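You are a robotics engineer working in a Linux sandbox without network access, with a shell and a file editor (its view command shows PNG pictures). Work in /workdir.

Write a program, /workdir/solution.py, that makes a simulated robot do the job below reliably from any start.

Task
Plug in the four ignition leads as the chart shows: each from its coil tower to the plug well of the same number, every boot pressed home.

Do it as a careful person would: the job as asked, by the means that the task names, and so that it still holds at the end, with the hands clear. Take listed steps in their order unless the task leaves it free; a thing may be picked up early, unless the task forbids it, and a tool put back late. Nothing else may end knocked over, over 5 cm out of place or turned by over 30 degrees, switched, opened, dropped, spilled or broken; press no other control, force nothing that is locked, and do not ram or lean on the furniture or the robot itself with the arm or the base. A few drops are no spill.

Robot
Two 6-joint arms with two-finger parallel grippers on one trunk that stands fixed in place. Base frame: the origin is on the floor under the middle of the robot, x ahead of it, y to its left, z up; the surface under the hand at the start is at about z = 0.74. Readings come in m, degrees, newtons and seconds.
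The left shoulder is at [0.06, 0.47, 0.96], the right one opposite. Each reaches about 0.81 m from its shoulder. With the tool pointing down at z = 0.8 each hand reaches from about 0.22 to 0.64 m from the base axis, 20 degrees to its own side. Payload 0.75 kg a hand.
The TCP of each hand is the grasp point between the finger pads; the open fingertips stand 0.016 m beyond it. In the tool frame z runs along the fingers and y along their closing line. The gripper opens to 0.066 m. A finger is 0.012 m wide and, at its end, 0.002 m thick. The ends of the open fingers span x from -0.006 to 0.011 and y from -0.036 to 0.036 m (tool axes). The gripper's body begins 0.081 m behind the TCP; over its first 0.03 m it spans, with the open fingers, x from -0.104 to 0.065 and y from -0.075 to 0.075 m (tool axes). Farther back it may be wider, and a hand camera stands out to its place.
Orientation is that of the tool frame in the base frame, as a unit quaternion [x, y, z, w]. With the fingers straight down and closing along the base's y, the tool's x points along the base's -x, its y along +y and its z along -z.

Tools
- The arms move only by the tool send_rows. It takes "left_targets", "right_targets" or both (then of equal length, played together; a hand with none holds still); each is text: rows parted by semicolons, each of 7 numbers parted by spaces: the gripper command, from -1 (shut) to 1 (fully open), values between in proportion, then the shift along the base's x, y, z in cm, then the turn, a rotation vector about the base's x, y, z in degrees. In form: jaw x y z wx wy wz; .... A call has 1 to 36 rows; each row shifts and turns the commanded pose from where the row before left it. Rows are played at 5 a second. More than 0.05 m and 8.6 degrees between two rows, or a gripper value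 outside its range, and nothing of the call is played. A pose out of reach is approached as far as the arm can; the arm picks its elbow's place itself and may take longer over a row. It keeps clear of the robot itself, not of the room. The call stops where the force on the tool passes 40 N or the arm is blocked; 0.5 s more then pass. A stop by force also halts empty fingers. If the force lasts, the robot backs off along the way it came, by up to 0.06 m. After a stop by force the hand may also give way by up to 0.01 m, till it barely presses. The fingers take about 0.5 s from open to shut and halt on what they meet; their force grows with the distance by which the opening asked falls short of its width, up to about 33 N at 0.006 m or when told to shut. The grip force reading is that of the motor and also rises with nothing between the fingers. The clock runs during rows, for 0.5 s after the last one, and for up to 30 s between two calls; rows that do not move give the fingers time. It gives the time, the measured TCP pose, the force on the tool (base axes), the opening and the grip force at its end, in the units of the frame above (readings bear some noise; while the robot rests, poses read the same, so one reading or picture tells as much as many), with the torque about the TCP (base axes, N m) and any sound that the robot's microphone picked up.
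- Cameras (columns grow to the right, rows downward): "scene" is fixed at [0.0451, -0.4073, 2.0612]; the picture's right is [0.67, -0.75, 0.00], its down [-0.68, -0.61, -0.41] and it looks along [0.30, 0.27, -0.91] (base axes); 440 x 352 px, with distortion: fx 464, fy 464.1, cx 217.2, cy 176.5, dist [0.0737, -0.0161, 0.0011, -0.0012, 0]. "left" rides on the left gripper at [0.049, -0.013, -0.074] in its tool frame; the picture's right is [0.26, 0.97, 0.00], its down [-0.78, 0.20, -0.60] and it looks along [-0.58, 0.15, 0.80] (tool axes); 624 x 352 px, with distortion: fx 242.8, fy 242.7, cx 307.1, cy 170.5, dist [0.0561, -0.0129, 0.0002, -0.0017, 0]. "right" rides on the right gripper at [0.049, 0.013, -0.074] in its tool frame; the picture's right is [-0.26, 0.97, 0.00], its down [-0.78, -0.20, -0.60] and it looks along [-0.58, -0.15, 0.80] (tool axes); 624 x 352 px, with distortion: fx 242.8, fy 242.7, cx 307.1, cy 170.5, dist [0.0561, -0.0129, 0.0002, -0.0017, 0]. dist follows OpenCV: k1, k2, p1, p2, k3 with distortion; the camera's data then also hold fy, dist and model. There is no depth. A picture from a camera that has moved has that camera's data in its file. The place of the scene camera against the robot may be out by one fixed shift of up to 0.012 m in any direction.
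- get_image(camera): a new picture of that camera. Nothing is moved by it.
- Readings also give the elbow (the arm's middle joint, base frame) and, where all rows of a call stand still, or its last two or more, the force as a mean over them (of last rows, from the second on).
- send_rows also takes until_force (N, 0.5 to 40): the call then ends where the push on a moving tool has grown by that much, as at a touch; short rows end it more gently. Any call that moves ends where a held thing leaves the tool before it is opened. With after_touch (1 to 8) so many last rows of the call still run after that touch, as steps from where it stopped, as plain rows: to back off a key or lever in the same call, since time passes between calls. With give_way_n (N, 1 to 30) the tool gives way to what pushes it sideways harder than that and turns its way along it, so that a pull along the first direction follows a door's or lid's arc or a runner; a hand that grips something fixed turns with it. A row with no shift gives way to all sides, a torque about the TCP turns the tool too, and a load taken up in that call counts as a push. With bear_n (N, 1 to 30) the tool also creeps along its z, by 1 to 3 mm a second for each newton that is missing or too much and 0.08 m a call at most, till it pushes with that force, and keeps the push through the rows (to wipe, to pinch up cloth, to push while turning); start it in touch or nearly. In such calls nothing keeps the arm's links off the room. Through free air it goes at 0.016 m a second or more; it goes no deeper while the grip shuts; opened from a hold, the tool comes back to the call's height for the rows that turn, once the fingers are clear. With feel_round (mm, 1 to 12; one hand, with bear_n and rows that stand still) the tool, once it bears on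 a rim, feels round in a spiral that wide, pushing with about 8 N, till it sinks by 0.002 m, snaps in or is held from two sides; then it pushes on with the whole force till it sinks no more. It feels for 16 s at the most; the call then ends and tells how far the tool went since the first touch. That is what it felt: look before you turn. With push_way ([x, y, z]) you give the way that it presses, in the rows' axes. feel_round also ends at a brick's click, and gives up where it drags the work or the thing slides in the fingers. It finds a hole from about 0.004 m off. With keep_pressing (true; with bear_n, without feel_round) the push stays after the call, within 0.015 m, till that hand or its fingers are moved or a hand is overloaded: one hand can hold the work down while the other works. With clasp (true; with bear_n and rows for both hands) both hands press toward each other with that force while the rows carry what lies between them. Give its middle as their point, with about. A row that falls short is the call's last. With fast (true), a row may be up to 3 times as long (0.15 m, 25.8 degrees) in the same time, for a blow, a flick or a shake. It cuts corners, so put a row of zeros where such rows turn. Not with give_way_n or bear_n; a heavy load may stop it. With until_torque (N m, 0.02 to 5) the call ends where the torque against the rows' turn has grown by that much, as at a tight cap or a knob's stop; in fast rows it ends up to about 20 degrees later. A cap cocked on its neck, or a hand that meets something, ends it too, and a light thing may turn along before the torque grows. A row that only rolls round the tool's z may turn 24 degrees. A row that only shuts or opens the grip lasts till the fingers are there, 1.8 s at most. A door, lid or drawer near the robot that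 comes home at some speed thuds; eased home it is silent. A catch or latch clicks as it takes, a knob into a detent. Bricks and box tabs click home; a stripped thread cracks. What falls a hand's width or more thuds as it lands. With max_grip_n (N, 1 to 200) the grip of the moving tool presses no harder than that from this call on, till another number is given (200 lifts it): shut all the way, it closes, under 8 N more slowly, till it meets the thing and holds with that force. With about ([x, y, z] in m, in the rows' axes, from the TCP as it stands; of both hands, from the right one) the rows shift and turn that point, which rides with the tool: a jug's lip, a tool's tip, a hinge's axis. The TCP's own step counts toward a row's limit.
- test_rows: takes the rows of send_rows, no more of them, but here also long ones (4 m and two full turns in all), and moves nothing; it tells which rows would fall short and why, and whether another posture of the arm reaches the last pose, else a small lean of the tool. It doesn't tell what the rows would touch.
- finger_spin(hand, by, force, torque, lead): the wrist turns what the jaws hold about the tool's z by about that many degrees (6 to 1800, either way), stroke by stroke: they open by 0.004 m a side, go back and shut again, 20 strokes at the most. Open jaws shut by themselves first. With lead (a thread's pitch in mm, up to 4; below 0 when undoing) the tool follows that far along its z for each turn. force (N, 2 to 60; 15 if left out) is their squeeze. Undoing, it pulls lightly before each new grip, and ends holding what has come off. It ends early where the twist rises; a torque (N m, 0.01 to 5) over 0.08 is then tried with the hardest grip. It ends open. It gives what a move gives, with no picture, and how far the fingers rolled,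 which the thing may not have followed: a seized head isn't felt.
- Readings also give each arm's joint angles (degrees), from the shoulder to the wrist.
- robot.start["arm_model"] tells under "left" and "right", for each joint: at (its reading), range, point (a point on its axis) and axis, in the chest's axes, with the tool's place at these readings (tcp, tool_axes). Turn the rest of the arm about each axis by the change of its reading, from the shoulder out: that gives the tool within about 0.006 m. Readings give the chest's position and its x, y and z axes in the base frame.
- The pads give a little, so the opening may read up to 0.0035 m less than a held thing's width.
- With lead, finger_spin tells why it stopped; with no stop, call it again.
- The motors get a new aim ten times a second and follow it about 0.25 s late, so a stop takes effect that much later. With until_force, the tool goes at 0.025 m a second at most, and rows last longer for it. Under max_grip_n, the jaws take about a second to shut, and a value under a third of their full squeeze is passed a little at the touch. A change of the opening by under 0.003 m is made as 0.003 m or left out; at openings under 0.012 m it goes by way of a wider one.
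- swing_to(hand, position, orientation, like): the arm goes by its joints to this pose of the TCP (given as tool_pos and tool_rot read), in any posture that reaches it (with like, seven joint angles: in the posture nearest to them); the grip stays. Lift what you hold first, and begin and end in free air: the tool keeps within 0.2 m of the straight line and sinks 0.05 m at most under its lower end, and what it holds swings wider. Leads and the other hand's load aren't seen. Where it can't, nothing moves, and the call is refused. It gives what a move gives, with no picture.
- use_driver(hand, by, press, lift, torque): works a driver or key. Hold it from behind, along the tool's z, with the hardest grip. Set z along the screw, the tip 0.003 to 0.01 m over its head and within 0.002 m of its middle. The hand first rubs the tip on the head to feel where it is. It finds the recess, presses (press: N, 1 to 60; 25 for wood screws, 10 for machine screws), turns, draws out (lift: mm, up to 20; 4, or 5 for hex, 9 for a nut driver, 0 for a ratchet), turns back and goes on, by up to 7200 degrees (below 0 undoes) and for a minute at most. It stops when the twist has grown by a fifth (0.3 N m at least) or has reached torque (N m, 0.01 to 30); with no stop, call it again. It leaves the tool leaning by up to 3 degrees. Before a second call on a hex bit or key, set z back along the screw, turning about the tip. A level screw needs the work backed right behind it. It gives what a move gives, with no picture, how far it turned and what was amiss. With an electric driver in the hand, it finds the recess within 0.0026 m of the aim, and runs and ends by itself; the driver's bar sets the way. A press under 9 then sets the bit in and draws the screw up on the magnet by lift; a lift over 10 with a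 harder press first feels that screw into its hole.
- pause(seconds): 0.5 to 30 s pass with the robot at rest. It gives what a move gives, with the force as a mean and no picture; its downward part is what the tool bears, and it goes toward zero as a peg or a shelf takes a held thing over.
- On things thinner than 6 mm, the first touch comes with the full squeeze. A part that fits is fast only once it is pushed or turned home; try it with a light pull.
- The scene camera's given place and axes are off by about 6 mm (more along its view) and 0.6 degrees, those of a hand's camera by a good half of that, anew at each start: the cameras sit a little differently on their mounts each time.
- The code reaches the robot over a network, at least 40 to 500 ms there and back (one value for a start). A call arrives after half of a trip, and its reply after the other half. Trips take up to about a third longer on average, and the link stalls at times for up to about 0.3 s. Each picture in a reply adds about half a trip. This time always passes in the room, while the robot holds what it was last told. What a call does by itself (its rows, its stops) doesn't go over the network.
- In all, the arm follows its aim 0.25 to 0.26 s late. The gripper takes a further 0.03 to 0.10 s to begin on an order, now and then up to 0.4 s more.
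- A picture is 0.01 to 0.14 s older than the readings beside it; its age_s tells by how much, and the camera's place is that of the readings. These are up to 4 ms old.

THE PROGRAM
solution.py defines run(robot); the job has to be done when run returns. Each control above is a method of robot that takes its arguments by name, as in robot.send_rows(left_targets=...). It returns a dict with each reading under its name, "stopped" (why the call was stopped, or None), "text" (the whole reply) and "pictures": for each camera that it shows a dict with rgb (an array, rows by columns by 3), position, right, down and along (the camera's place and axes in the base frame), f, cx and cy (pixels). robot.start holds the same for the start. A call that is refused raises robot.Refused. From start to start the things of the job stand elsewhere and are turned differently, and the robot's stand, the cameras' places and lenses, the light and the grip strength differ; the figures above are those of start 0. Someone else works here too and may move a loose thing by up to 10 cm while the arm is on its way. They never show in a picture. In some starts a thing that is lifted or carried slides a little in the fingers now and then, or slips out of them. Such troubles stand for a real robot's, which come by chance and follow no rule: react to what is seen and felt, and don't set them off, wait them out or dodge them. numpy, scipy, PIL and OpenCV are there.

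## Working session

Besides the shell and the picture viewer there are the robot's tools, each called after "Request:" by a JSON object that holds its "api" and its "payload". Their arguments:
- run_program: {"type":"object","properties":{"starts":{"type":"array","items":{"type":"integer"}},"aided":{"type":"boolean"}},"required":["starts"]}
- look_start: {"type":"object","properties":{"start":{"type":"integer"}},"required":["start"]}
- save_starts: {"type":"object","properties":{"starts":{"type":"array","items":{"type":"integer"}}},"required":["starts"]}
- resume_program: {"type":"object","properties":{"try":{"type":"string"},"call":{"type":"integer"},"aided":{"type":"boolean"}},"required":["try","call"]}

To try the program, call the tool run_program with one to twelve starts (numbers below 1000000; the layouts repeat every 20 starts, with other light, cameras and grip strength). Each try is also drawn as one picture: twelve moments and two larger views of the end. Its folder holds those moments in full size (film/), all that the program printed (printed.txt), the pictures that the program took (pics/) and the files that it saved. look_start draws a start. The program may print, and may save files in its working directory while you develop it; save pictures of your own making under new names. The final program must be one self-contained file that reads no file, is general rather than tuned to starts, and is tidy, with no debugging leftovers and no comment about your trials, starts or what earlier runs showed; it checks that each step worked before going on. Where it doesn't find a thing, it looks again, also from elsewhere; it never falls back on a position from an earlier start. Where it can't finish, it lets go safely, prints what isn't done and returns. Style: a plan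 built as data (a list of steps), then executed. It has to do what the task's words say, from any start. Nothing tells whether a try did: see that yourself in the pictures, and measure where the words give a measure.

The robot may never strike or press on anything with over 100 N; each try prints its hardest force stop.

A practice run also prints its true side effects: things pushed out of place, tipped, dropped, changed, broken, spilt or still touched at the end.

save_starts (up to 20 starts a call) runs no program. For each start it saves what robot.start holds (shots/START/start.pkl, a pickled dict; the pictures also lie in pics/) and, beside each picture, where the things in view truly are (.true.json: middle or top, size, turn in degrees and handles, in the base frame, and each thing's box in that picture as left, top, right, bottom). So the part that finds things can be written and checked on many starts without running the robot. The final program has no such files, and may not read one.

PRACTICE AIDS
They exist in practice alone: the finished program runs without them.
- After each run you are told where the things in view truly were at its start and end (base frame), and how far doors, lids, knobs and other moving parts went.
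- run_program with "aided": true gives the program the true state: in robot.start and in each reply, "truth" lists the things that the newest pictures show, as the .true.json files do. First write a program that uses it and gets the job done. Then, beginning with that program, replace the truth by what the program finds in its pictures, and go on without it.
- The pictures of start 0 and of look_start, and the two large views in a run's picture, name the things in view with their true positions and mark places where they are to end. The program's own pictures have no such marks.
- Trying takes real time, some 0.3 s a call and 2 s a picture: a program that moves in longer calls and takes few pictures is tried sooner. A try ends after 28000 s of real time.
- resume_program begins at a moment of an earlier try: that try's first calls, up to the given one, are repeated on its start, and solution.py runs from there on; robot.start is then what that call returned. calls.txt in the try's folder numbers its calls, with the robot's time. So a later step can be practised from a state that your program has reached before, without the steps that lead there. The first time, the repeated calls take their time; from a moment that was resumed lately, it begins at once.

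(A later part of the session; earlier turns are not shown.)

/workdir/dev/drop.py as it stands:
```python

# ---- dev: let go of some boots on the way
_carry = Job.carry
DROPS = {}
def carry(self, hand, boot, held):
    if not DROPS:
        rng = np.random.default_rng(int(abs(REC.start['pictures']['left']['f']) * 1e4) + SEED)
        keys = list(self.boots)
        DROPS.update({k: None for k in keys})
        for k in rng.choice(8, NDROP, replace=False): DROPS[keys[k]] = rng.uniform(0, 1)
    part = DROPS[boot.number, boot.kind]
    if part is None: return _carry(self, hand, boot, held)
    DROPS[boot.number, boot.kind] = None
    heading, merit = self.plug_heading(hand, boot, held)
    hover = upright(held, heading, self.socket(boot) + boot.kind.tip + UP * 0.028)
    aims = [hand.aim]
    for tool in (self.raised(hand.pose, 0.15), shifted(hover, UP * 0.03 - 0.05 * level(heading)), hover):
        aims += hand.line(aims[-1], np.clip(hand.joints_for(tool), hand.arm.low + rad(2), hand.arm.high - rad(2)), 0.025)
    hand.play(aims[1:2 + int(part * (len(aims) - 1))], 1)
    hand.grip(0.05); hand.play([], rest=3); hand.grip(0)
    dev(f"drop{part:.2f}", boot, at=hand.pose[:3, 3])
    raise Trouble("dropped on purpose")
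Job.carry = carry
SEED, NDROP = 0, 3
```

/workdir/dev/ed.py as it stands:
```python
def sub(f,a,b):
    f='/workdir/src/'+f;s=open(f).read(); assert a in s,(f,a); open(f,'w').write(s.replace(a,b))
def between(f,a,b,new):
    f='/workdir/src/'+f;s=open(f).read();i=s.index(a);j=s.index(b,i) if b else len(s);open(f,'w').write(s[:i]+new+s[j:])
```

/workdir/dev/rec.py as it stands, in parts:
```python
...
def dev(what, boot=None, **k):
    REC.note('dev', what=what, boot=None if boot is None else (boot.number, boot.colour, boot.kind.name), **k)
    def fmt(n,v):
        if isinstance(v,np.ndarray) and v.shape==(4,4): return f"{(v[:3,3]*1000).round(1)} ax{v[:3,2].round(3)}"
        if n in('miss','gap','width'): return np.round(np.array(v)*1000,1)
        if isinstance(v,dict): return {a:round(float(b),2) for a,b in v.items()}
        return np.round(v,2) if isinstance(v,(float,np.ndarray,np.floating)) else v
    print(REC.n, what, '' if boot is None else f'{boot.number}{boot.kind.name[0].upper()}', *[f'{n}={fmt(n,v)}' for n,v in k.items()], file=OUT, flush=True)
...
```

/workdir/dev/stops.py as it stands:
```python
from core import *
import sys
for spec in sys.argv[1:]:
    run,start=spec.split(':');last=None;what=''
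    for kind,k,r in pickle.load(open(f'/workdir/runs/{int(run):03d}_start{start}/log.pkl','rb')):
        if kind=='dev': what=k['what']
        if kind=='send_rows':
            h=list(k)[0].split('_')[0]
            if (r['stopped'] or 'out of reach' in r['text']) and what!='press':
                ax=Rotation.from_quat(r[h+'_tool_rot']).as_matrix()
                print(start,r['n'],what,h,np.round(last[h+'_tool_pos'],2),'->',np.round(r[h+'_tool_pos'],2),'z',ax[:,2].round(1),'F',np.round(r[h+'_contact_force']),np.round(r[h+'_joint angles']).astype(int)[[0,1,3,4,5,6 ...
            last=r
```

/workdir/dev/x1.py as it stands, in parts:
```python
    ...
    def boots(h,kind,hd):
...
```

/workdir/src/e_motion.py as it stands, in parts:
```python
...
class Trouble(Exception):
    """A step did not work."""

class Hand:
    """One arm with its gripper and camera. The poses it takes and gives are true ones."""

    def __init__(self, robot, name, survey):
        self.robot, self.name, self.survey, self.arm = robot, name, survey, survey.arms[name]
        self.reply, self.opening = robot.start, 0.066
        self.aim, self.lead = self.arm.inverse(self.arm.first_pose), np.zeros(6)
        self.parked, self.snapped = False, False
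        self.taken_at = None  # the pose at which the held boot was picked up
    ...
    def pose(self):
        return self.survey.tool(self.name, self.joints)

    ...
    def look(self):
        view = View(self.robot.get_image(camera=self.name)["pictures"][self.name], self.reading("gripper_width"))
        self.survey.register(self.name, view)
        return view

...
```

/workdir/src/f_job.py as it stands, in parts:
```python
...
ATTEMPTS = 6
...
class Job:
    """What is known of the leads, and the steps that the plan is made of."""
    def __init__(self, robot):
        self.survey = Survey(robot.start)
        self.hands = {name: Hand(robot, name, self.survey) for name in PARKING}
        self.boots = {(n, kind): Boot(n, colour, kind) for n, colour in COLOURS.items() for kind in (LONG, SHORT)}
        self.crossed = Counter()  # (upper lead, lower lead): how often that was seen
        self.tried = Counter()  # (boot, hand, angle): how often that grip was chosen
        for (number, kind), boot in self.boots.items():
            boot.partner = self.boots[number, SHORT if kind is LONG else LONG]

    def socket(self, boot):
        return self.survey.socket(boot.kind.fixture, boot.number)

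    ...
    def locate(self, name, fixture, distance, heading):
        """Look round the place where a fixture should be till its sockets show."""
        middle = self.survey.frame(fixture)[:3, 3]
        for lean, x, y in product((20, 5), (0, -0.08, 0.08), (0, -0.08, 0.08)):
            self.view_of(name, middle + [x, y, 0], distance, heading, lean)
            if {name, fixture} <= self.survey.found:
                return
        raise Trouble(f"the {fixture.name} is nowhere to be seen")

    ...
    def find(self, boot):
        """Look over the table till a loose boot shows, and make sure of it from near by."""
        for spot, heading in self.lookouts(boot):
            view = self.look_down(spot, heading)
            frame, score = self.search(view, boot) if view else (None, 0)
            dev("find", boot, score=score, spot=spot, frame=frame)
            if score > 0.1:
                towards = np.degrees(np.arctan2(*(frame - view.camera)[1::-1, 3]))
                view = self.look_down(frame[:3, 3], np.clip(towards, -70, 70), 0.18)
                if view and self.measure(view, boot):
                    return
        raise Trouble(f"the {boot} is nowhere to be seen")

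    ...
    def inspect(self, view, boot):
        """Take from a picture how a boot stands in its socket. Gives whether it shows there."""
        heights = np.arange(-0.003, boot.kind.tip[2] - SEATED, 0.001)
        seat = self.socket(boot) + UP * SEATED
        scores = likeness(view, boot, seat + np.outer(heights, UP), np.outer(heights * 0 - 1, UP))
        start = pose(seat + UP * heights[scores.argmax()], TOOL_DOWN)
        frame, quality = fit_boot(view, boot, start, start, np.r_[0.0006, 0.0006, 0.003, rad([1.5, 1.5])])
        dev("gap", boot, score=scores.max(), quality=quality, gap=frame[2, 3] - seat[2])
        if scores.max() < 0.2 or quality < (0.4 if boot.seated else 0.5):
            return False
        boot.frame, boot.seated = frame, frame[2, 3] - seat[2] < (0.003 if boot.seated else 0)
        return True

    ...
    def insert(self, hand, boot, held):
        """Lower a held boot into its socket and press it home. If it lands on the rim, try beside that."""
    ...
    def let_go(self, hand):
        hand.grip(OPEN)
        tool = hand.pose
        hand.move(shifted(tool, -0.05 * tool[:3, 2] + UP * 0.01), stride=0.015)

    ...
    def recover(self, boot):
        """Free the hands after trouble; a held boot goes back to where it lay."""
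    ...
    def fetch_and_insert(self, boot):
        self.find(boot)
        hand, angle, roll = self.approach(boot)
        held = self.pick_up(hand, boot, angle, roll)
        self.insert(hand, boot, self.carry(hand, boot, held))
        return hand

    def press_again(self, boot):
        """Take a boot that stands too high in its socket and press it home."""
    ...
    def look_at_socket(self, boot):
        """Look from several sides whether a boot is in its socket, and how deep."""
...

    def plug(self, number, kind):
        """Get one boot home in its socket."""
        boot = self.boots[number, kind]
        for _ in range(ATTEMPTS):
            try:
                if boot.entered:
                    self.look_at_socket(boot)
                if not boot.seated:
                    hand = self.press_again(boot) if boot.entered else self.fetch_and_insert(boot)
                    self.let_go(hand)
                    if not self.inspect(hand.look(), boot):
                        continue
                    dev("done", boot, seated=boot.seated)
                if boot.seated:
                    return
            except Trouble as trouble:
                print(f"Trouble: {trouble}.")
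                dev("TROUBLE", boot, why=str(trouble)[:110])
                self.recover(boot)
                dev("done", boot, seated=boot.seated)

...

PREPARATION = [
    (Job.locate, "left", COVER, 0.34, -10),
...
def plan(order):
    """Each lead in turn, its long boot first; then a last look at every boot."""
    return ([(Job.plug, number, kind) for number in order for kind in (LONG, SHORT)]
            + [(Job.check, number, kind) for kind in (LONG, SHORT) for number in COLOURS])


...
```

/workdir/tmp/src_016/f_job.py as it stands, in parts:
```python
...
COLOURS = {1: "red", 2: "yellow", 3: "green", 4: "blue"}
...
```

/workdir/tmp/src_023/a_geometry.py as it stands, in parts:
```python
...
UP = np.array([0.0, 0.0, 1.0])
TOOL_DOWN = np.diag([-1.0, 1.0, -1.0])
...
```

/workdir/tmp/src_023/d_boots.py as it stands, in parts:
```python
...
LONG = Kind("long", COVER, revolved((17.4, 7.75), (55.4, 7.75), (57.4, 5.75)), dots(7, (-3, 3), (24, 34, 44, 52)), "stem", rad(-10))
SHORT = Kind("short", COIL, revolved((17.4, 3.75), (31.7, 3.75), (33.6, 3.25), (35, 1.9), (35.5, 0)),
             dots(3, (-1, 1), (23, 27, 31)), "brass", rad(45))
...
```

```bash
cd /workdir && python - <<'E'
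import sys; sys.path.insert(0,'dev')
from ed import sub, between
F='f_job.py'
sub('e_motion.py','''class Hand:''','''class Lost(Trouble):
    """A thing was looked for everywhere and did not show."""


class Hand:''')
sub(F,'''        raise Trouble(f"the {fixture.name} is nowhere to be seen")''','''        raise Lost(f"the {fixture.name} is nowhere to be seen")''')
sub(F,'''        raise Trouble(f"the {boot} is nowhere to be seen")''','''        raise Lost(f"the {boot} is nowhere to be seen")''')
sub(F,'''        self.tried = Counter()  # (boot, hand, angle): how often that grip was chosen
''','''        self.tried = Counter()  # (boot, hand, angle): how often that grip was chosen
        self.checked = set()  # the boots looked at since any boot was last handled
''')
sub(F,'''        start = pose(seat + UP * heights[scores.argmax()], TOOL_DOWN)
''','''        if scores.max() < 0.2:
            dev("nogap", boot, score=scores.max())
            return False
        start = pose(seat + UP * heights[scores.argmax()], TOOL_DOWN)
''')
sub(F,'''        if scores.max() < 0.2 or quality < (0.4 if boot.seated else 0.5):''','''        if quality < (0.35 if boot.seated else 0.5):''')
between(F,'    def plug(self, number, kind):','PREPARATION = [','''    def attempt(self, boot):
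        """Try once to get a boot home. Gives whether it was seen there."""
        if boot.entered:
            self.look_at_socket(boot)
        if not boot.seated:
            self.checked.clear()
            hand = self.press_again(boot) if boot.entered else self.fetch_and_insert(boot)
            self.let_go(hand)
            if not self.inspect(hand.look(), boot):
                return False
            dev("done", boot, seated=boot.seated)
        return boot.seated

    def plug(self, number, kind):
        """Get one boot home in its socket."""
        boot = self.boots[number, kind]
        for _ in range(ATTEMPTS):
            try:
                if self.attempt(boot):
                    return
            except Trouble as trouble:
                print(f"Trouble: {trouble}.")
                dev("TROUBLE", boot, why=str(trouble)[:110])
                self.recover(boot)
                dev("done", boot, seated=boot.seated)
                if isinstance(trouble, Lost):
                    return

    def check(self, number, kind):
        """Look whether a boot is still home, and plug it again if not."""
        boot = self.boots[number, kind]
        if boot not in self.checked:
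            boot.entered = True
            self.plug(number, kind)
            self.checked.add(boot)


''')
sub(F,'''    """Each lead in turn, its long boot first; then a last look at every boot."""
    return ([(Job.plug, number, kind) for number in order for kind in (LONG, SHORT)]
            + [(Job.check, number, kind) for kind in (LONG, SHORT) for number in COLOURS])
''','''    """Each lead in turn, its long boot first; then a look at every boot, and another if one had to be redone."""
    plugs = [(Job.plug, number, kind) for number in order for kind in (LONG, SHORT)]
    checks = [(Job.check, number, kind) for kind in (LONG, SHORT) for number in COLOURS]
    return plugs + checks + checks
''')
E
sed -i "s/rng = np.random.default_rng(.*/rng = np.random.default_rng(int(abs(np.sum(REC.start['pictures']['left']['rgb'], dtype=float))) + SEED)/" dev/drop.py
./build.sh dev/rec.py dev/drop.py
```

```text
1410 solution.py
```

Request:
{"api": "run_program", "payload": {"starts": [0,14,2,4,7,9,12,19]}}

```text
start 0: the program ran to its end; ended at 714 s after 540 calls; force stops 1, the hardest at 43 N; side effects: none; picture: runs/025_start0/film.png
truly, at the start (base frame, m): red ignition lead middle [0.449, -0.093, 0.744]; red long boot middle [0.447, 0.248, 0.75], turned -91.0 degrees; red short boot middle [0.45, -0.422, 0.75], turned 91.0 degrees; yellow ignition lead middle [0.317, -0.123, 0.744]; yellow long boot middle [0.304, 0.197, 0.75], turned -84.0 degrees; yellow short boot middle [0.33, -0.432, 0.75], turned -134.0 degrees; green ignition lead middle [0.425, -0.096, 0.745]; green long boot middle [0.43, 0.145, 0.75], turned -92.0 degrees; green short boot middle [0.42, -0.325, 0.75], turned -101.0 degrees; blue ignition lead middle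 [0.349, -0.139, 0.745]; blue long boot middle [0.35, 0.087, 0.75], turned -93.0 degrees; blue short boot middle [0.347, -0.353, 0.75], turned 83.0 degrees
truly, at the end (base frame, m): red ignition lead middle [0.604, -0.07, 0.957]; red long boot middle [0.565, 0.135, 0.805], turned -10.0 degrees; red short boot middle [0.589, -0.275, 0.821], turned -136.0 degrees; yellow ignition lead middle [0.588, -0.155, 0.944]; yellow long boot middle [0.565, 0.047, 0.806], turned -10.0 degrees; yellow short boot middle [0.541, -0.333, 0.821], turned 135.0 degrees; green ignition lead middle [0.569, -0.176, 0.911]; green long boot middle [0.565, -0.041, 0.805], turned -30.0 degrees; green short boot middle [0.541, -0.275, 0.821], turned 46.0 degrees; blue ignition lead middle [0.579, -0.232, 0.927]; blue long boot middle [0.565, -0.129, 0.805], turned -10.0 degrees; blue short boot middle [0.589, -0.333, 0.821], turned 134.0 degrees
Trouble: dropped on purpose.
Trouble: dropped on purpose.
Trouble: dropped on purpose.

start 14: the program ran to its end; ended at 1577 s after 882 calls; force stops 0; side effects: none; picture: runs/025_start14/film.png
truly, at the start (base frame, m): red ignition lead middle [0.379, -0.04, 0.744]; red long boot middle [0.398, 0.3, 0.75], turned -94.0 degrees; red short boot middle [0.36, -0.369, 0.75], turned -103.0 degrees; yellow ignition lead middle [0.285, -0.055, 0.744]; yellow long boot middle [0.263, 0.265, 0.75], turned -81.0 degrees; yellow short boot middle [0.299, -0.364, 0.75], turned 90.0 degrees; green ignition lead middle [0.406, -0.054, 0.745]; green long boot middle [0.409, 0.187, 0.75], turned -91.0 degrees; green short boot middle [0.403, -0.284, 0.75], turned 112.0 degrees; blue ignition lead middle [0.312, -0.022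, 0.745]; blue long boot middle [0.32, 0.203, 0.75], turned -98.0 degrees; blue short boot middle [0.321, -0.237, 0.75], turned 99.0 degrees
truly, at the end (base frame, m): red ignition lead middle [0.541, -0.02, 0.959]; red long boot middle [0.515, 0.185, 0.805], turned -11.0 degrees; red short boot middle [0.539, -0.225, 0.821], turned -136.0 degrees; yellow ignition lead middle [0.492, -0.08, 0.951]; yellow long boot middle [0.515, 0.097, 0.805], turned -10.0 degrees; yellow short boot middle [0.491, -0.283, 0.822], turned 136.0 degrees; green ignition lead middle [0.583, -0.12, 0.875]; green long boot middle [0.567, 0.067, 0.813], turned -142.0 degrees; green short boot middle [0.491, -0.225, 0.821], turned -131.0 degrees; blue ignition lead middle [0.532, -0.18, 0.926]; blue long boot middle [0.515, -0.079, 0.805], turned -34.0 degrees; blue short boot middle [0.539, -0.283, 0.821], turned 135.0 degrees
Trouble: dropped on purpose.
Trouble: dropped on purpose.
Trouble: dropped on purpose.
Trouble: the long boot 3 (green) is not where it was.
Trouble: the right arm fell short: out of reach.
Trouble: the long boot 3 (green) is not where it was.
Trouble: the left arm fell short: out of reach.
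Trouble: the left arm fell short: out of reach.
Trouble: the long boot 3 (green) is not where it was.
Trouble: the long boot 3 (green) is nowhere to be seen.
Not done: long boot 3 (green) not pressed home.

start 2: the program ran to its end; ended at 2064 s after 983 calls; force stops 0; side effects: none; picture: runs/025_start2/film.png
truly, at the start (base frame, m): red ignition lead middle [0.41, -0.102, 0.744]; red long boot middle [0.439, 0.238, 0.75], turned -96.0 degrees; red short boot middle [0.382, -0.43, 0.75], turned 82.0 degrees; yellow ignition lead middle [0.314, -0.111, 0.744]; yellow long boot middle [0.306, 0.21, 0.75], turned -85.0 degrees; yellow short boot middle [0.321, -0.421, 0.75], turned -135.0 degrees; green ignition lead middle [0.456, -0.119, 0.745]; green long boot middle [0.466, 0.122, 0.75], turned -93.0 degrees; green short boot middle [0.447, -0.348, 0.75], turned -102.0 degrees; blue ignition lead middle [0.361, -0.082, 0.745]; blue long boot middle [0.367, 0.144, 0.75], turned -95.0 degrees; blue short boot middle [0.356, -0.296, 0.75], turned 82.0 degrees
truly, at the end (base frame, m): red ignition lead middle [0.625, -0.073, 0.939]; red long boot middle [0.565, 0.135, 0.805], turned 80.0 degrees; red short boot middle [0.589, -0.275, 0.821], turned 45.0 degrees; yellow ignition lead middle [0.633, -0.177, 0.864]; yellow long boot middle [0.658, 0.077, 0.751], turned -76.0 degrees; yellow short boot middle [0.541, -0.333, 0.821], turned -135.0 degrees; green ignition lead middle [0.616, -0.175, 0.87]; green long boot middle [0.56, 0.0, 0.813], turned -43.0 degrees; green short boot middle [0.541, -0.275, 0.821], turned 134.0 degrees; blue ignition lead middle [0.576, -0.23, 0.927]; blue long boot middle [0.565, -0.129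, 0.805], turned -10.0 degrees; blue short boot middle [0.589, -0.333, 0.821], turned 136.0 degrees
Trouble: dropped on purpose.
Trouble: dropped on purpose.
Trouble: the long boot 3 (green) is not where it was.
Trouble: the long boot 3 (green) is not where it was.
Trouble: the right arm fell short: out of reach.
Trouble: the long boot 3 (green) is not where it was.
Trouble: the long boot 3 (green) is not where it was.
Trouble: dropped on purpose.
Trouble: the long boot 2 (yellow) is nowhere to be seen.
Trouble: the long boot 2 (yellow) is nowhere to be seen.
Trouble: the long boot 3 (green) is not where it was.
Trouble: the left arm fell short: stopped in row 8 (left hand): the arm was blocked; the commanded pose is now the measured one.
Trouble: the left arm fell short: out of reach.
Trouble: the left arm fell short: stopped in row 15 (left hand): the arm was blocked; the commanded pose is now the measured one.
Trouble: the long boot 3 (green) is not where it was.
Trouble: the long boot 3 (green) is not where it was.
Trouble: the long boot 2 (yellow) is nowhere to be seen.
Trouble: the long boot 3 (green) is not where it was.
Trouble: the long boot 3 (green) is not where it was.
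Trouble: the long boot 3 (green) is not where it was.
Trouble: the long boot 3 (green) is not where it was.
Trouble: the long boot 3 (green) is not where it was.
Trouble: the long boot 3 (green) is not where it was.
Not done: long boot 2 (yellow), long boot 3 (green) not pressed home.

start 4: the program ran to its end; ended at 613 s after 487 calls; force stops 0; side effects: none; picture: runs/025_start4/film.png
truly, at the start (base frame, m): red ignition lead middle [0.392, -0.124, 0.744]; red long boot middle [0.395, 0.217, 0.75], turned -92.0 degrees; red short boot middle [0.388, -0.453, 0.75], turned 86.0 degrees; yellow ignition lead middle [0.301, -0.069, 0.744]; yellow long boot middle [0.296, 0.252, 0.75], turned -85.0 degrees; yellow short boot middle [0.307, -0.378, 0.75], turned -136.0 degrees; green ignition lead middle [0.449, -0.062, 0.745]; green long boot middle [0.463, 0.178, 0.75], turned -94.0 degrees; green short boot middle [0.435, -0.291, 0.75], turned -103.0 degrees; blue ignition lead middle [0.352, -0.06, 0.745]; blue long boot middle [0.342, 0.166, 0.75], turned -91.0 degrees; blue short boot middle [0.362, -0.274, 0.75], turned 86.0 degrees; lead chart middle [0.754, 0.045, 0.873], turned -92.0 degrees
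truly, at the end (base frame, m): red ignition lead middle [0.589, -0.073, 0.96]; red long boot middle [0.565, 0.135, 0.805], turned -8.0 degrees; red short boot middle [0.589, -0.275, 0.821], turned -139.0 degrees; yellow ignition lead middle [0.575, -0.145, 0.952]; yellow long boot middle [0.565, 0.047, 0.805], turned -9.0 degrees; yellow short boot middle [0.541, -0.333, 0.821], turned -134.0 degrees; green ignition lead middle [0.568, -0.159, 0.93]; green long boot middle [0.565, -0.041, 0.805], turned -34.0 degrees; green short boot middle [0.541, -0.275, 0.821], turned -134.0 degrees; blue ignition lead middle [0.579, -0.231, 0.927]; blue long boot middle [0.565, -0.129, 0.805], turned -10.0 degrees; blue short boot middle [0.589, -0.333, 0.821], turned 137.0 degrees
Trouble: dropped on purpose.
Trouble: dropped on purpose.
Trouble: dropped on purpose.

start 7: the program ran to its end; ended at 1106 s after 714 calls; force stops 1, the hardest at 40 N; side effects: none; picture: runs/025_start7/film.png
truly, at the start (base frame, m): red ignition lead middle [0.416, 0.013, 0.744]; red long boot middle [0.447, 0.353, 0.75], turned -92.0 degrees; red short boot middle [0.39, -0.315, 0.75], turned 83.0 degrees; yellow ignition lead middle [0.309, 0.045, 0.744]; yellow long boot middle [0.306, 0.366, 0.75], turned -85.0 degrees; yellow short boot middle [0.313, -0.264, 0.75], turned -136.0 degrees; green ignition lead middle [0.441, -0.035, 0.745]; green long boot middle [0.451, 0.206, 0.75], turned -90.0 degrees; green short boot middle [0.432, -0.264, 0.75], turned 90.0 degrees; blue ignition lead middle [0.358, 0.035, 0.745]; blue long boot middle [0.349, 0.261, 0.75], turned -91.0 degrees; blue short boot middle [0.366, -0.18, 0.75], turned 86.0 degrees
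truly, at the end (base frame, m): red ignition lead middle [0.6, 0.025, 0.956]; red long boot middle [0.565, 0.235, 0.805], turned 1.0 degrees; red short boot middle [0.589, -0.175, 0.821], turned 141.0 degrees; yellow ignition lead middle [0.584, -0.052, 0.946]; yellow long boot middle [0.565, 0.147, 0.805], turned -10.0 degrees; yellow short boot middle [0.541, -0.233, 0.821], turned 142.0 degrees; green ignition lead middle [0.567, -0.063, 0.929]; green long boot middle [0.565, 0.059, 0.805], turned -9.0 degrees; green short boot middle [0.541, -0.175, 0.821], turned 136.0 degrees; blue ignition lead middle [0.574, -0.13, 0.927]; blue long boot middle [0.565, -0.029, 0.805], turned -30.0 degrees; blue short boot middle [0.589, -0.233, 0.821], turned -140.0 degrees
Trouble: dropped on purpose.
Trouble: dropped on purpose.
Trouble: the right arm fell short: stopped in row 2 (right hand): the arm was blocked; the commanded pose is now the measured one.
Trouble: the fingers missed the short boot 4 (blue).
Trouble: the right arm fell short: stopped in row 2 (right hand): the arm was blocked; the commanded pose is now the measured one.
Trouble: the short boot 4 (blue) is nowhere to be seen.
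Trouble: dropped on purpose.

start 9: the program ran to its end; ended at 767 s after 512 calls; force stops 1, the hardest at 52 N; side effects: none; picture: runs/025_start9/film.png
truly, at the start (base frame, m): red ignition lead middle [0.413, -0.008, 0.744]; red long boot middle [0.412, 0.333, 0.75], turned -91.0 degrees; red short boot middle [0.415, -0.338, 0.75], turned 91.0 degrees; yellow ignition lead middle [0.273, -0.091, 0.744]; yellow long boot middle [0.269, 0.23, 0.75], turned -85.0 degrees; yellow short boot middle [0.277, -0.401, 0.75], turned -136.0 degrees; green ignition lead middle [0.377, 0.1, 0.745]; green long boot middle [0.372, 0.341, 0.75], turned -89.0 degrees; green short boot middle [0.383, -0.129, 0.75], turned -99.0 degrees; blue ignition lead middle [0.316, 0.032, 0.745]; blue long boot middle [0.309, 0.258, 0.75], turned -91.0 degrees; blue short boot middle [0.322, -0.182, 0.75], turned 86.0 degrees
truly, at the end (base frame, m): red ignition lead middle [0.543, 0.024, 0.958]; red long boot middle [0.515, 0.235, 0.805], turned -9.0 degrees; red short boot middle [0.539, -0.175, 0.821], turned 149.0 degrees; yellow ignition lead middle [0.516, -0.051, 0.952]; yellow long boot middle [0.515, 0.147, 0.805], turned -8.0 degrees; yellow short boot middle [0.491, -0.233, 0.821], turned 151.0 degrees; green ignition lead middle [0.519, -0.057, 0.931]; green long boot middle [0.515, 0.059, 0.805], turned -9.0 degrees; green short boot middle [0.491, -0.175, 0.821], turned -120.0 degrees; blue ignition lead middle [0.529, -0.131, 0.927]; blue long boot middle [0.515, -0.029, 0.805], turned -19.0 degrees
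Trouble: dropped on purpose.
Trouble: dropped on purpose.
Trouble: dropped on purpose.

start 12: the program ran to its end; ended at 719 s after 468 calls; force stops 0; side effects: none; picture: runs/025_start12/film.png
truly, at the start (base frame, m): red ignition lead middle [0.382, 0.035, 0.744]; red long boot middle [0.384, 0.376, 0.75], turned -92.0 degrees; red short boot middle [0.379, -0.294, 0.75], turned 87.0 degrees; yellow ignition lead middle [0.31, -0.019, 0.744]; yellow long boot middle [0.319, 0.302, 0.75], turned -87.0 degrees; yellow short boot middle [0.302, -0.328, 0.75], turned -138.0 degrees; green ignition lead middle [0.432, -0.061, 0.745]; green long boot middle [0.436, 0.18, 0.75], turned -92.0 degrees; green short boot middle [0.428, -0.29, 0.75], turned -101.0 degrees; blue ignition lead middle [0.357, 0.02, 0.745]; blue long boot middle [0.357, 0.246, 0.75], turned -93.0 degrees; blue short boot middle [0.357, -0.195, 0.75], turned 83.0 degrees
truly, at the end (base frame, m): red ignition lead middle [0.592, 0.023, 0.957]; red long boot middle [0.565, 0.235, 0.805], turned -5.0 degrees; red short boot middle [0.589, -0.175, 0.821], turned 141.0 degrees; yellow ignition lead middle [0.563, -0.05, 0.952]; yellow long boot middle [0.565, 0.147, 0.805], turned -9.0 degrees; yellow short boot middle [0.541, -0.233, 0.822], turned 140.0 degrees; green ignition lead middle [0.567, -0.063, 0.929]; green long boot middle [0.565, 0.059, 0.805], turned -9.0 degrees; green short boot middle [0.541, -0.175, 0.821], turned 135.0 degrees; blue ignition lead middle [0.576, -0.132, 0.927]; blue long boot middle [0.565, -0.029, 0.805], turned -30.0 degrees; blue short boot middle [0.589, -0.233, 0.822], turned 140.0 degrees
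Trouble: dropped on purpose.
Trouble: dropped on purpose.
Trouble: dropped on purpose.

start 19: the program ran to its end; ended at 1855 s after 1037 calls; force stops 11, the hardest at 54 N; side effects: none; picture: runs/025_start19/film.png
truly, at the start (base frame, m): red ignition lead middle [0.373, -0.151, 0.744]; red long boot middle [0.385, 0.188, 0.75], turned -102.0 degrees; red short boot middle [0.375, -0.48, 0.75], turned 89.0 degrees; yellow ignition lead middle [0.274, -0.103, 0.744]; yellow long boot middle [0.283, 0.218, 0.75], turned -88.0 degrees; yellow short boot middle [0.265, -0.412, 0.75], turned -138.0 degrees; green ignition lead middle [0.402, -0.156, 0.745]; green long boot middle [0.407, 0.084, 0.75], turned -90.0 degrees; green short boot middle [0.412, -0.386, 0.75], turned 85.0 degrees; blue ignition lead middle [0.322, -0.064, 0.745]; blue long boot middle [0.321, 0.162, 0.75], turned -93.0 degrees; blue short boot middle [0.323, -0.279, 0.75], turned 84.0 degrees
truly, at the end (base frame, m): red ignition lead middle [0.484, -0.14, 0.937]; red long boot middle [0.515, 0.085, 0.805], turned -11.0 degrees; red short boot middle [0.539, -0.325, 0.821], turned 139.0 degrees; yellow ignition lead middle [0.507, -0.192, 0.875]; yellow long boot middle [0.49, 0.095, 0.812], turned -14.0 degrees; yellow short boot middle [0.491, -0.383, 0.822], turned -136.0 degrees; green ignition lead middle [0.559, -0.192, 0.875]; green long boot middle [0.544, 0.013, 0.814], turned -105.0 degrees; green short boot middle [0.491, -0.325, 0.822], turned -125.0 degrees; blue ignition lead middle [0.518, -0.281, 0.926]; blue long boot middle [0.515, -0.179, 0.805], turned -10.0 degrees; blue short boot middle [0.539, -0.383, 0.822], turned -136.0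 degrees
Trouble: dropped on purpose.
Trouble: the right arm fell short: out of reach.
Trouble: dropped on purpose.
Trouble: the long boot 3 (green) is not where it was.
Trouble: the right arm fell short: stopped in row 6 (right hand): the force on the tool passed its limit at 40 N (the readings are from after the stop); the commanded pose is now the measured one.
Trouble: the right arm fell short: out of reach.
Trouble: the long boot 3 (green) is not where it was.
Trouble: dropped on purpose.
Trouble: the long boot 2 (yellow) is not where it was.
Trouble: the right arm fell short: stopped in row 16 (right hand): the force on the tool passed its limit at 40 N (the readings are from after the stop); the commanded pose is now the measured one.
Trouble: the right arm fell short: stopped in row 6 (right hand): the force on the tool passed its limit at 40 N (the readings are from after the stop); the commanded pose is now the measured one.
Trouble: the right arm fell short: stopped in row 4 (right hand): the force on the tool passed its limit at 40 N (the readings are from after the stop); the commanded pose is now the measured one.
Trouble: the right arm fell short: stopped in row 3 (right hand): the force on the tool passed its limit at 40 N (the readings are from after the stop); the commanded pose is now the measured one.
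Trouble: the left arm fell short: out of reach.
Trouble: the long boot 2 (yellow) is not where it was.
Trouble: the fingers missed the long boot 2 (yellow).
Trouble: the long boot 2 (yellow) is not where it was.
Trouble: the left arm fell short: stopped in row 2 (left hand): the force on the tool passed its limit at 54 N (the readings are from after the stop); the commanded pose is now the measured one.
Trouble: the left arm fell short: out of reach.
Trouble: the long boot 3 (green) is nowhere to be seen.
Trouble: the long boot 2 (yellow) is not where it was.
Trouble: the right arm fell short: stopped in row 10 (right hand): the force on the tool passed its limit at 43 N (the readings are from after the stop); the commanded pose is now the measured one.
Trouble: the left arm fell short: out of reach.
Trouble: the left arm fell short: out of reach.
Trouble: the long boot 2 (yellow) is not where it was.
Trouble: the long boot 2 (yellow) is not where it was.
Trouble: the long boot 3 (green) is nowhere to be seen.
Not done: long boot 2 (yellow), long boot 3 (green) not pressed home.
```

```bash
cd /workdir && tail -3 solution.py && ls runs | tail -9 && grep -h "drop" runs/025_start*/dev.txt | grep -v TROUBLE | awk '{printf "%s %s | ", $2,$3}'; echo; python dev/brief.py 25:14 25:2 25:19 25:7 | sed -E 's/( f0\.[01])+/ f../g' | cut -c1-210 | grep -E "^==|3L|2L|4S" | head -70
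```

```text
    raise Trouble("dropped on purpose")
Job.carry = carry
SEED, NDROP = 0, 3
024_start6
025_start0
025_start12
025_start14
025_start19
025_start2
025_start4
025_start7
025_start9
drop0.13 1L | drop0.70 1S | drop0.88 4S | drop0.12 3S | drop0.67 4L | drop0.54 4S | drop0.47 1L | drop0.26 1S | drop0.94 3L | drop0.22 1S | drop0.87 3L | drop0.85 2L | drop0.79 1L | drop0.82 3L | drop0.95 2L | drop0.46 1S | drop0.58 4S | drop0.33 2S | drop0.39 1L | drop0.88 3S | drop0.30 2L | drop0.42 3S | drop0.13 4S | drop0.72 2S | 
== 025_start14 checks {(1,3):1} 1L:-0.2 2L:-0.0 4L:-0.1 1S:-0.4 2S:0.6(q0.65 s0.94) 3S:-1.0(q0.64 s1.00) 4S:-1.3(q0.70 s0.96) 1L:-0.1 2L:-0.3
184 3L f1.0 q0.92 L52r-15(m-0.2) q0.92 q0.93 w13 miss[ 0  0 -3] DROP0.94 **@205 dropped on purpose** NOT
209 3L f.. f0.3 f.. f0.6 f0.6 f0.6 f.. f0.5 f0.8 f0.2 f0.6 f.. f0.9 q0.94/rest61.2 R60(m-0.5) UNSEEN **@310 the long boot 3 (green) is not where it was** NOT
315 3L f0.4 q0.92/rest61.0 R52(m-0.5) q0.89/rest61.3 q0.91/rest60.9 **@332 the right arm fell short: out of reach** NOT
337 3L f0.4 q0.96/rest61.0 R68(m-0.5) UNSEEN **@342 the long boot 3 (green) is not where it was** NOT
347 3L f0.4 q0.95/rest61.1 L60(m-0.6) q0.94/rest60.9 q0.95/rest62.0 **@359 the left arm fell short: out of reach** NOT
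363 3L f0.3 f0.2 f.. f0.6 q0.95/rest61.0 L68(m-0.6) **@401 the left arm fell short: out of reach** NOT
507 4S f0.8 q0.81/dip51 R52 q0.92/dip50 q0.94/dip50 w13 hd45 P12(19mm 33N!) g-1.5
649 3L NOGAP NOGAP NOGAP NOGAP f0.4 f.. f0.9 f0.5 f.. f0.5 f0.9 f.. f0.6 f.. f0.2 q0.96/rest60.7 R76(m-0.6) UNSEEN **@748 the long boot 3 (green) is not where it was** NOT
753 3L f0.2 f.. f0.2 f.. f0.5 f.. f0.4 f0.9 f.. f0.8 f.. f0.2 f.. f0.6 f.. **@863 the long boot 3 (green) is nowhere to be seen** NOT
== 025_start2 checks {} 1L:-0.5 4L:-0.3 1S:0.4 2S:-0.2(q0.50 s0.71) 3S:-0.9(q0.61 s0.84) 4S:0.3 1L:-0.4 4L:-0.2 1S:0.5 2S:-0.3(q0.47 s0.77) 3S:-0.5(q0.58 s1.00) 4S:0.5
163 3L f1.0 q0.92 R52r-15(m-0.2) q0.92/rest-1.7 q0.92/rest-2.2 w13 DROP0.82 **@189 dropped on purpose** NOT
194 3L f0.6 q0.89/rest61.3 R60(m-0.6) UNSEEN **@199 the long boot 3 (green) is not where it was** NOT
203 3L f0.9 q0.86/rest61.6 R68(m-0.6) q0.89/rest60.5 q0.44 **@209 the long boot 3 (green) is not where it was** NOT
212 3L f.. f0.8 q0.86/rest61.4 R76(m-0.6) **@217 the right arm fell short: out of reach** NOT
221 3L f0.9 q0.87/rest61.6 L60(m-0.6) UNSEEN **@226 the long boot 3 (green) is not where it was** NOT
231 3L f0.9 q0.86/rest61.6 L52(m-0.6) UNSEEN **@236 the long boot 3 (green) is not where it was** NOT
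386 2L f1.0 q0.93 L52 q0.90 q0.91 w13 DROP0.95 **@407 dropped on purpose** NOT
411 2L f.. **@517 the long boot 2 (yellow) is nowhere to be seen** NOT
567 2L NOGAP NOGAP NOGAP NOGAP f.. **@681 the long boot 2 (yellow) is nowhere to be seen** NOT
686 3L NOGAP NOGAP NOGAP NOGAP f.. f0.4 f.. f0.9 q0.93/rest61.7 L68(m-0.6) UNSEEN **@733 the long boot 3 (green) is not where it was** NOT
738 3L f0.8 q0.94/rest61.2 L76(m-0.6) q0.82/rest53.5 q0.91/rest54.9 **@749 the left arm fell short: stopped in row 8 (left hand): the arm was blo** NOT
752 3L **@752 the left arm fell short: out of reach** NOT
755 3L **@755 the left arm fell short: stopped in row 15 (left hand): the arm was bl** NOT
760 3L f0.8 q0.96/rest61.3 L46(m-0.7) UNSEEN **@765 the long boot 3 (green) is not where it was** NOT
770 3L f0.8 q0.93/rest61.5 R46(m-0.7) UNSEEN **@774 the long boot 3 (green) is not where it was** NOT
791 2L NOGAP NOGAP NOGAP NOGAP f.. **@905 the long boot 2 (yellow) is nowhere to be seen** NOT
910 3L NOGAP NOGAP NOGAP NOGAP f0.7 q0.89/rest60.8 L60(m-0.8) UNSEEN **@923 the long boot 3 (green) is not where it was** NOT
928 3L f0.8 q0.94/rest61.1 R60(m-0.8) UNSEEN **@932 the long boot 3 (green) is not where it was** NOT
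936 3L f0.6 q0.93/rest61.0 L52(m-0.8) UNSEEN **@941 the long boot 3 (green) is not where it was** NOT
946 3L f0.7 q0.92/rest61.0 R68(m-0.8) q0.94/rest62.2 q0.44/dip14/rest30.5 **@952 the long boot 3 (green) is not where it was** NOT
956 3L f0.7 q0.92/rest61.1 L68(m-0.8) UNSEEN **@961 the long boot 3 (green) is not where it was** NOT
966 3L f0.8 q0.93/rest61.1 R52(m-0.8) UNSEEN **@970 the long boot 3 (green) is not where it was** NOT
== 025_start19 checks {} 1L:-0.4 4L:-0.1(q0.70 s0.26) 1S:0.4 2S:0.3(q0.51 s0.67) 3S:0.7(q0.57 s0.71) 4S:1.4 1L:-0.2 4L:-0.4 1S:0.3 2S:0.0(q0.49 s0.97) 3S:0.7(q0.55 s0.89) 4S:0.7
155 3L f0.9 q0.94 R68(m0.5) **@159 the right arm fell short: out of reach** NOT
164 3L f1.0 q0.93 L76(m0.3) q0.91 q0.91 w13 DROP0.87 **@184 dropped on purpose** NOT
188 3L f.. f0.2 f0.9 f.. f0.9 f.. f0.6 f.. f0.6 q0.88/rest61.2 R60(m-0.6) q0.79/rest58.0 UNSEEN **@241 the long boot 3 (green) is not where it was** NOT
244 3L **@244 the right arm fell short: stopped in row 6 (right hand): the force on ** NOT
249 3L f0.6 f0.3 f0.5 q0.90/rest61.8 R52(m-0.6) **@257 the right arm fell short: out of reach** NOT
262 3L f0.5 f0.3 f0.5 f.. f0.9 f.. f0.7 f0.2 q0.89/rest60.2 R76(m-0.6) q0.64/rest50.2 UNSEEN **@311 the long boot 3 (green) is not where it was** NOT
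448 2L f1.0 q0.93 L52 q0.92 q0.91 w13 DROP0.85 **@468 dropped on purpose** NOT
472 2L f.. f0.6 q0.87/rest60.2 R60(m-0.5) q0.55/dip14/rest31.1 UNSEEN **@489 the long boot 2 (yellow) is not where it was** NOT
494 2L f0.9 q0.88/rest61.0 R52r-15(m-0.4) q0.84/rest61.5 q0.84/rest60.9 w13 hd5 **@522 the right arm fell short: stopped in row 16 (right hand): the force on** NOT
527 2L **@527 the right arm fell short: stopped in row 6 (right hand): the force on ** NOT
530 2L **@530 the right arm fell short: stopped in row 4 (right hand): the force on ** NOT
533 2L **@533 the right arm fell short: stopped in row 3 (right hand): the force on ** NOT
586 2L NOGAP NOGAP NOGAP NOGAP f0.9 q0.86/rest61.8 L60(m-0.6) **@598 the left arm fell short: out of reach** NOT
602 2L f0.8 q0.87/rest61.4 R68(m-0.7) q0.41/dip14/rest52.2 **@607 the long boot 2 (yellow) is not where it was** NOT
612 2L f0.9 q0.85/rest61.5 L68(m-0.7) q0.78/rest60.4 q0.75/rest59.8 w0 miss[ 153 -196    4] **@635 the fingers missed the long boot 2 (yellow)** NOT
641 2L f0.9 q0.86/rest61.6 R76(m-0.8) UNSEEN **@646 the long boot 2 (yellow) is not where it was** NOT
651 2L f0.9 q0.85/rest61.3 L76(m-0.7) q0.83/rest60.9 q0.83/rest61.1 **@661 the left arm fell short: stopped in row 2 (left hand): the force on th** NOT
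665 2L f0.9 q0.86/rest61.6 L46(m-0.8) q0.81/rest60.8 q0.82/rest60.7 **@672 the left arm fell short: out of reach** NOT
677 3L NOGAP NOGAP NOGAP NOGAP f0.2 f0.4 f.. f0.9 f.. f0.7 f.. f0.6 f.. f0.6 f0.2 f.. f0.3 f.. f0.2 f.. f0.9 **@795 the long boot 3 (green) is nowhere to be seen** NOT
814 2L NOGAP NOGAP NOGAP NOGAP f0.9 q0.86/rest61.4 R46(m-0.8) UNSEEN **@828 the long boot 2 (yellow) is not where it was** NOT
833 2L f0.9 q0.87/rest61.4 R60(m-0.8) q0.65/rest55.4 q0.73/rest60.5 **@849 the right arm fell short: stopped in row 10 (right hand): the force on** NOT
854 2L f0.9 q0.87/rest61.7 L68(m-0.8) **@857 the left arm fell short: out of reach** NOT
861 2L f0.8 q0.87/rest61.6 L60(m-0.8) q0.80/rest60.5 q0.80/rest60.9 **@879 the left arm fell short: out of reach** NOT
883 2L f0.9 q0.86/rest61.1 R52(m-0.8) UNSEEN **@888 the long boot 2 (yellow) is not where it was** NOT
893 2L f0.9 q0.86/rest61.3 L52(m-0.8) q0.84/rest60.5 q0.74/rest37.9 R46(m-2.9) UNSEEN **@902 the long boot 2 (yellow) is not where it was** NOT
906 3L NOGAP NOGAP NOGAP f0.3 f0.5 f0.3 f.. f0.9 f.. f0.4 f0.2 f.. f0.6 f.. f0.6 f.. f0.5 f.. f0.2 f.. f0.7 **@1023 the long boot 3 (green) is nowhere to be seen** NOT
== 025_start7 checks {} 1L:-0.1 2L:-0.0 3L:0.1 4L:-0.9 1S:-0.5 2S:-0.9(q0.62 s0.70) 3S:-1.5(q0.55 s0.69) 4S:8.6 1L:0.1 2L:-0.2 3L:-0.2 4L:-1.0 1S:-0.5 2S:-0.6(q0.69 s0.70) 3S:-1.2(q0.60 s0.70)
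328 4S f1.0 q0.94/dip36 R52r30 q0.90/dip36 q0.93/dip36 w13 hd45 P5(3mm 18N) **@367 the right arm fell short: stopped in row 2 (right hand): the arm was b** NOT
373 4S f1.0 q0.95/dip35 R46r30 q0.89/dip36 q0.91/dip36 w0 **@387 the fingers missed the short boot 4 (blue)** NOT
391 4S f1.0 q0.95/dip35 R60r30 q0.95/dip36 q0.96/dip36 w13 hd45 P5(3mm 17N) **@429 the right arm fell short: stopped in row 2 (right hand): the arm was b** NOT
434 4S f.. **@539 the short boot 4 (blue) is nowhere to be seen** NOT
543 2L f1.0 q0.95 L52 q0.94/rest1.7 q0.93/rest1.5 w13 DROP0.30 **@564 dropped on purpose** NOT
```

```bash
cd /workdir && python dev/stops.py 25:7 25:0 25:9 | cut -c1-200; python dev/stops.py 25:19 | head -2 | cut -c1-200; awk '$1>=345 && $1<=372' runs/025_start7/dev.txt | cut -c1-200; python - <<'E'
import pickle,numpy as np
log=pickle.load(open('/workdir/runs/025_start7/log.pkl','rb'))
for k,a,r in log:
    if k=='send_rows' and 356<=r['n']<=368:
        rows=np.array([[float(x) for x in row.split()] for row in list(a.values())[0].split(';')])
        print(r['n'],len(rows),rows[:,1:].sum(0).round(2),np.round(r['right_tool_pos'],4),r['right_contact_force'],r['right_ft_torque'],r['stopped'])
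log=pickle.load(open('/workdir/runs/025_start19/log.pkl','rb'))
for k,a,r in log:
    if k=='send_rows' and r['n']==159: print(r['text'][:900])
E
```

```text
7 430 TROUBLE right [ 0.58 -0.23  0.84] -> [ 0.58 -0.23  0.84] z [ 0.5  0.6 -0.6] F [-1. -1. -1.] [  16   35   98   84   26 -107] row 4 ( / 31
19 159 grasp right [ 0.32 -0.47  1.01] -> [0.41 0.05 0.96] z [-0.   0.3 -0.9] F [-5. -6.  0.] [ 52  58  16  12  90 148]  / 22
19 244 done right [ 0.5  -0.07  0.91] -> [ 0.46 -0.14  0.93] z [-0.4  0.4 -0.9] F [-5.  0. -2.] [29 41 58 29 91 78] row 6 ( / 16
345 held 4S score=0.949999988079071 quality=0.98 held=[1.3 0.2 7.3] ax[ 0.796 -0.002  0.606] roll=0.35 squash=0.67 rings=0
345 carry 4S heading=45.0 merit=1.0
347 held 4S score=0.9800000190734863 quality=0.95 held=[1.4 0.1 7.3] ax[0.799 0.004 0.601] roll=0.68 squash=0.67 rings=0
351 held 4S score=0.8700000047683716 quality=0.95 held=[1.4 0.2 7.3] ax[0.802 0.003 0.598] roll=-0.4 squash=1.0 rings=1
356 press 4S miss=[-0.5 -0.  -0.2] force=[-6.6 -1.7  2.5] snapped=False
357 press 4S miss=[-1.1  0.   0.9] force=[-5.  -1.6  7.1] snapped=False
358 press 4S miss=[-0.8  0.   1.2] force=[-0.1 -0.7  9.5] snapped=False
359 press 4S miss=[-0.2  0.2  2. ] force=[-2.9 -1.6 13.7] snapped=False
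360 press 4S miss=[0.6 0.5 3.4] force=[-4.8 -2.9 17.5] snapped=False
367 TROUBLE 4S why=the right arm fell short: stopped in row 2 (right hand): the arm was blocked; the commanded pose is now the me
371 done 4S seated=False
356 1 [ 0.55  0.11  0.5   0.25 -0.78 -0.06] [ 0.5796 -0.2278  0.8437] [-6.6, -1.7, 2.5] [-0.02, 0.0, -0.06] None
357 2 [-0.46 -0.15 -0.78 -0.26  0.77  0.01] [ 0.5801 -0.228   0.8425] [-5.0, -1.6, 7.1] [-0.13, 0.16, -0.05] None
358 1 [-0.48  0.14 -0.84 -0.35  0.87  0.38] [ 0.5798 -0.2279  0.8423] [-0.1, -0.7, 9.5] [-0.12, -0.02, -0.1] None
359 1 [-0.25 -0.06 -0.55 -0.35  0.56  0.09] [ 0.579  -0.2282  0.8414] [-2.9, -1.6, 13.7] [-0.17, 0.06, -0.07] None
360 1 [-0.3  -0.06 -0.66 -0.38  0.63  0.13] [ 0.5784 -0.2286  0.84  ] [-4.8, -2.9, 17.5] [-0.03, 0.07, 0.09] None
361 2 [ 1.18  0.18  2.78  1.97 -2.79 -0.19] [ 0.5774 -0.2289  0.8342] [4.1, 2.7, -5.6] [-0.19, -0.04, -0.12] None
362 2 [-0.01  0.01  1.23  0.06 -0.07 -0.01] [ 0.5765 -0.2299  0.8347] [17.1, 7.3, -16.6] [0.41, -0.46, 0.07] None
363 3 [ 0.08  0.44  1.54  0.16 -0.35  0.35] [ 0.5766 -0.2307  0.8354] [19.9, 7.6, -20.3] [0.04, -0.46, -0.03] None
364 2 [ 0.23  0.21  1.48  0.16 -0.39  0.08] [ 0.5774 -0.231   0.8368] [19.0, 6.1, -23.7] [-0.07, -0.32, -0.19] None
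365 2 [ 0.23  0.22  1.36  0.19 -0.41  0.11] [ 0.5785 -0.2311  0.8382] [20.2, 4.8, -25.7] [-0.13, -0.17, -0.19] None
366 2 [ 0.19  0.22  1.22  0.18 -0.38  0.12] [ 0.5794 -0.2311  0.8395] [22.8, 4.6, -27.8] [-0.19, -0.08, -0.2] None
367 2 [ 0.19  0.21  1.1   0.18 -0.37  0.12] [ 0.58   -0.2313  0.8407] [-1.4, -1.5, 1.6] [-0.18, 0.13, 0.0] stopped in row 2 (right hand): the arm was blocked; the commanded pose is now the measured one
368 28 [-20.91   3.07  -4.   -63.75  37.91 -44.74] [ 0.3729 -0.2013  0.8089] [1.2, 0.1, 2.3] [-0.09, 0.12, -0.07] None
t: 225.8
left_tool_pos: [0.3315, 0.4352, 1.0274]
left_tool_rot: [-0.015, 0.999, -0.033, -0.005]
left_contact_force: [7.3, -1.1, 0.9]
left_ft_torque: [0.07, -0.19, 0.02]
left_gripper_width: 0.0338
left_grasp_force: 0.2
left_joint angles: [4.5, -15.6, 0.0, 113.0, 3.9, 82.9, 5.7]
left_elbow: [0.0371, 0.4721, 1.2651]
right_tool_pos: [0.4112, 0.0524, 0.9607]
right_tool_rot: [0.724, 0.668, 0.114, -0.129]
right_contact_force: [-5.0, -5.6, 0.3]
right_ft_torque: [0.1, -0.1, -0.02]
right_gripper_width: 0.0341
right_grasp_force: 0.1
right_joint angles: [52.2, 58.1, 0.0, 16.4, 12.4, 89.8, 148.4]
right_elbow: [0.235, -0.2441, 1.068]
right hand out of reach, approached as far as the arm can: row 18 (row 18: the arm is stretched; short by 0.011 m and 1.0 degrees)
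right joints allow a turn about the tool's z of: [20.0, -320.0]
chest position: [0.0001, 0.0, 0.96]
chest axes: [[1.0, 0.0, 0.0], [0.0, 1.0, 
```

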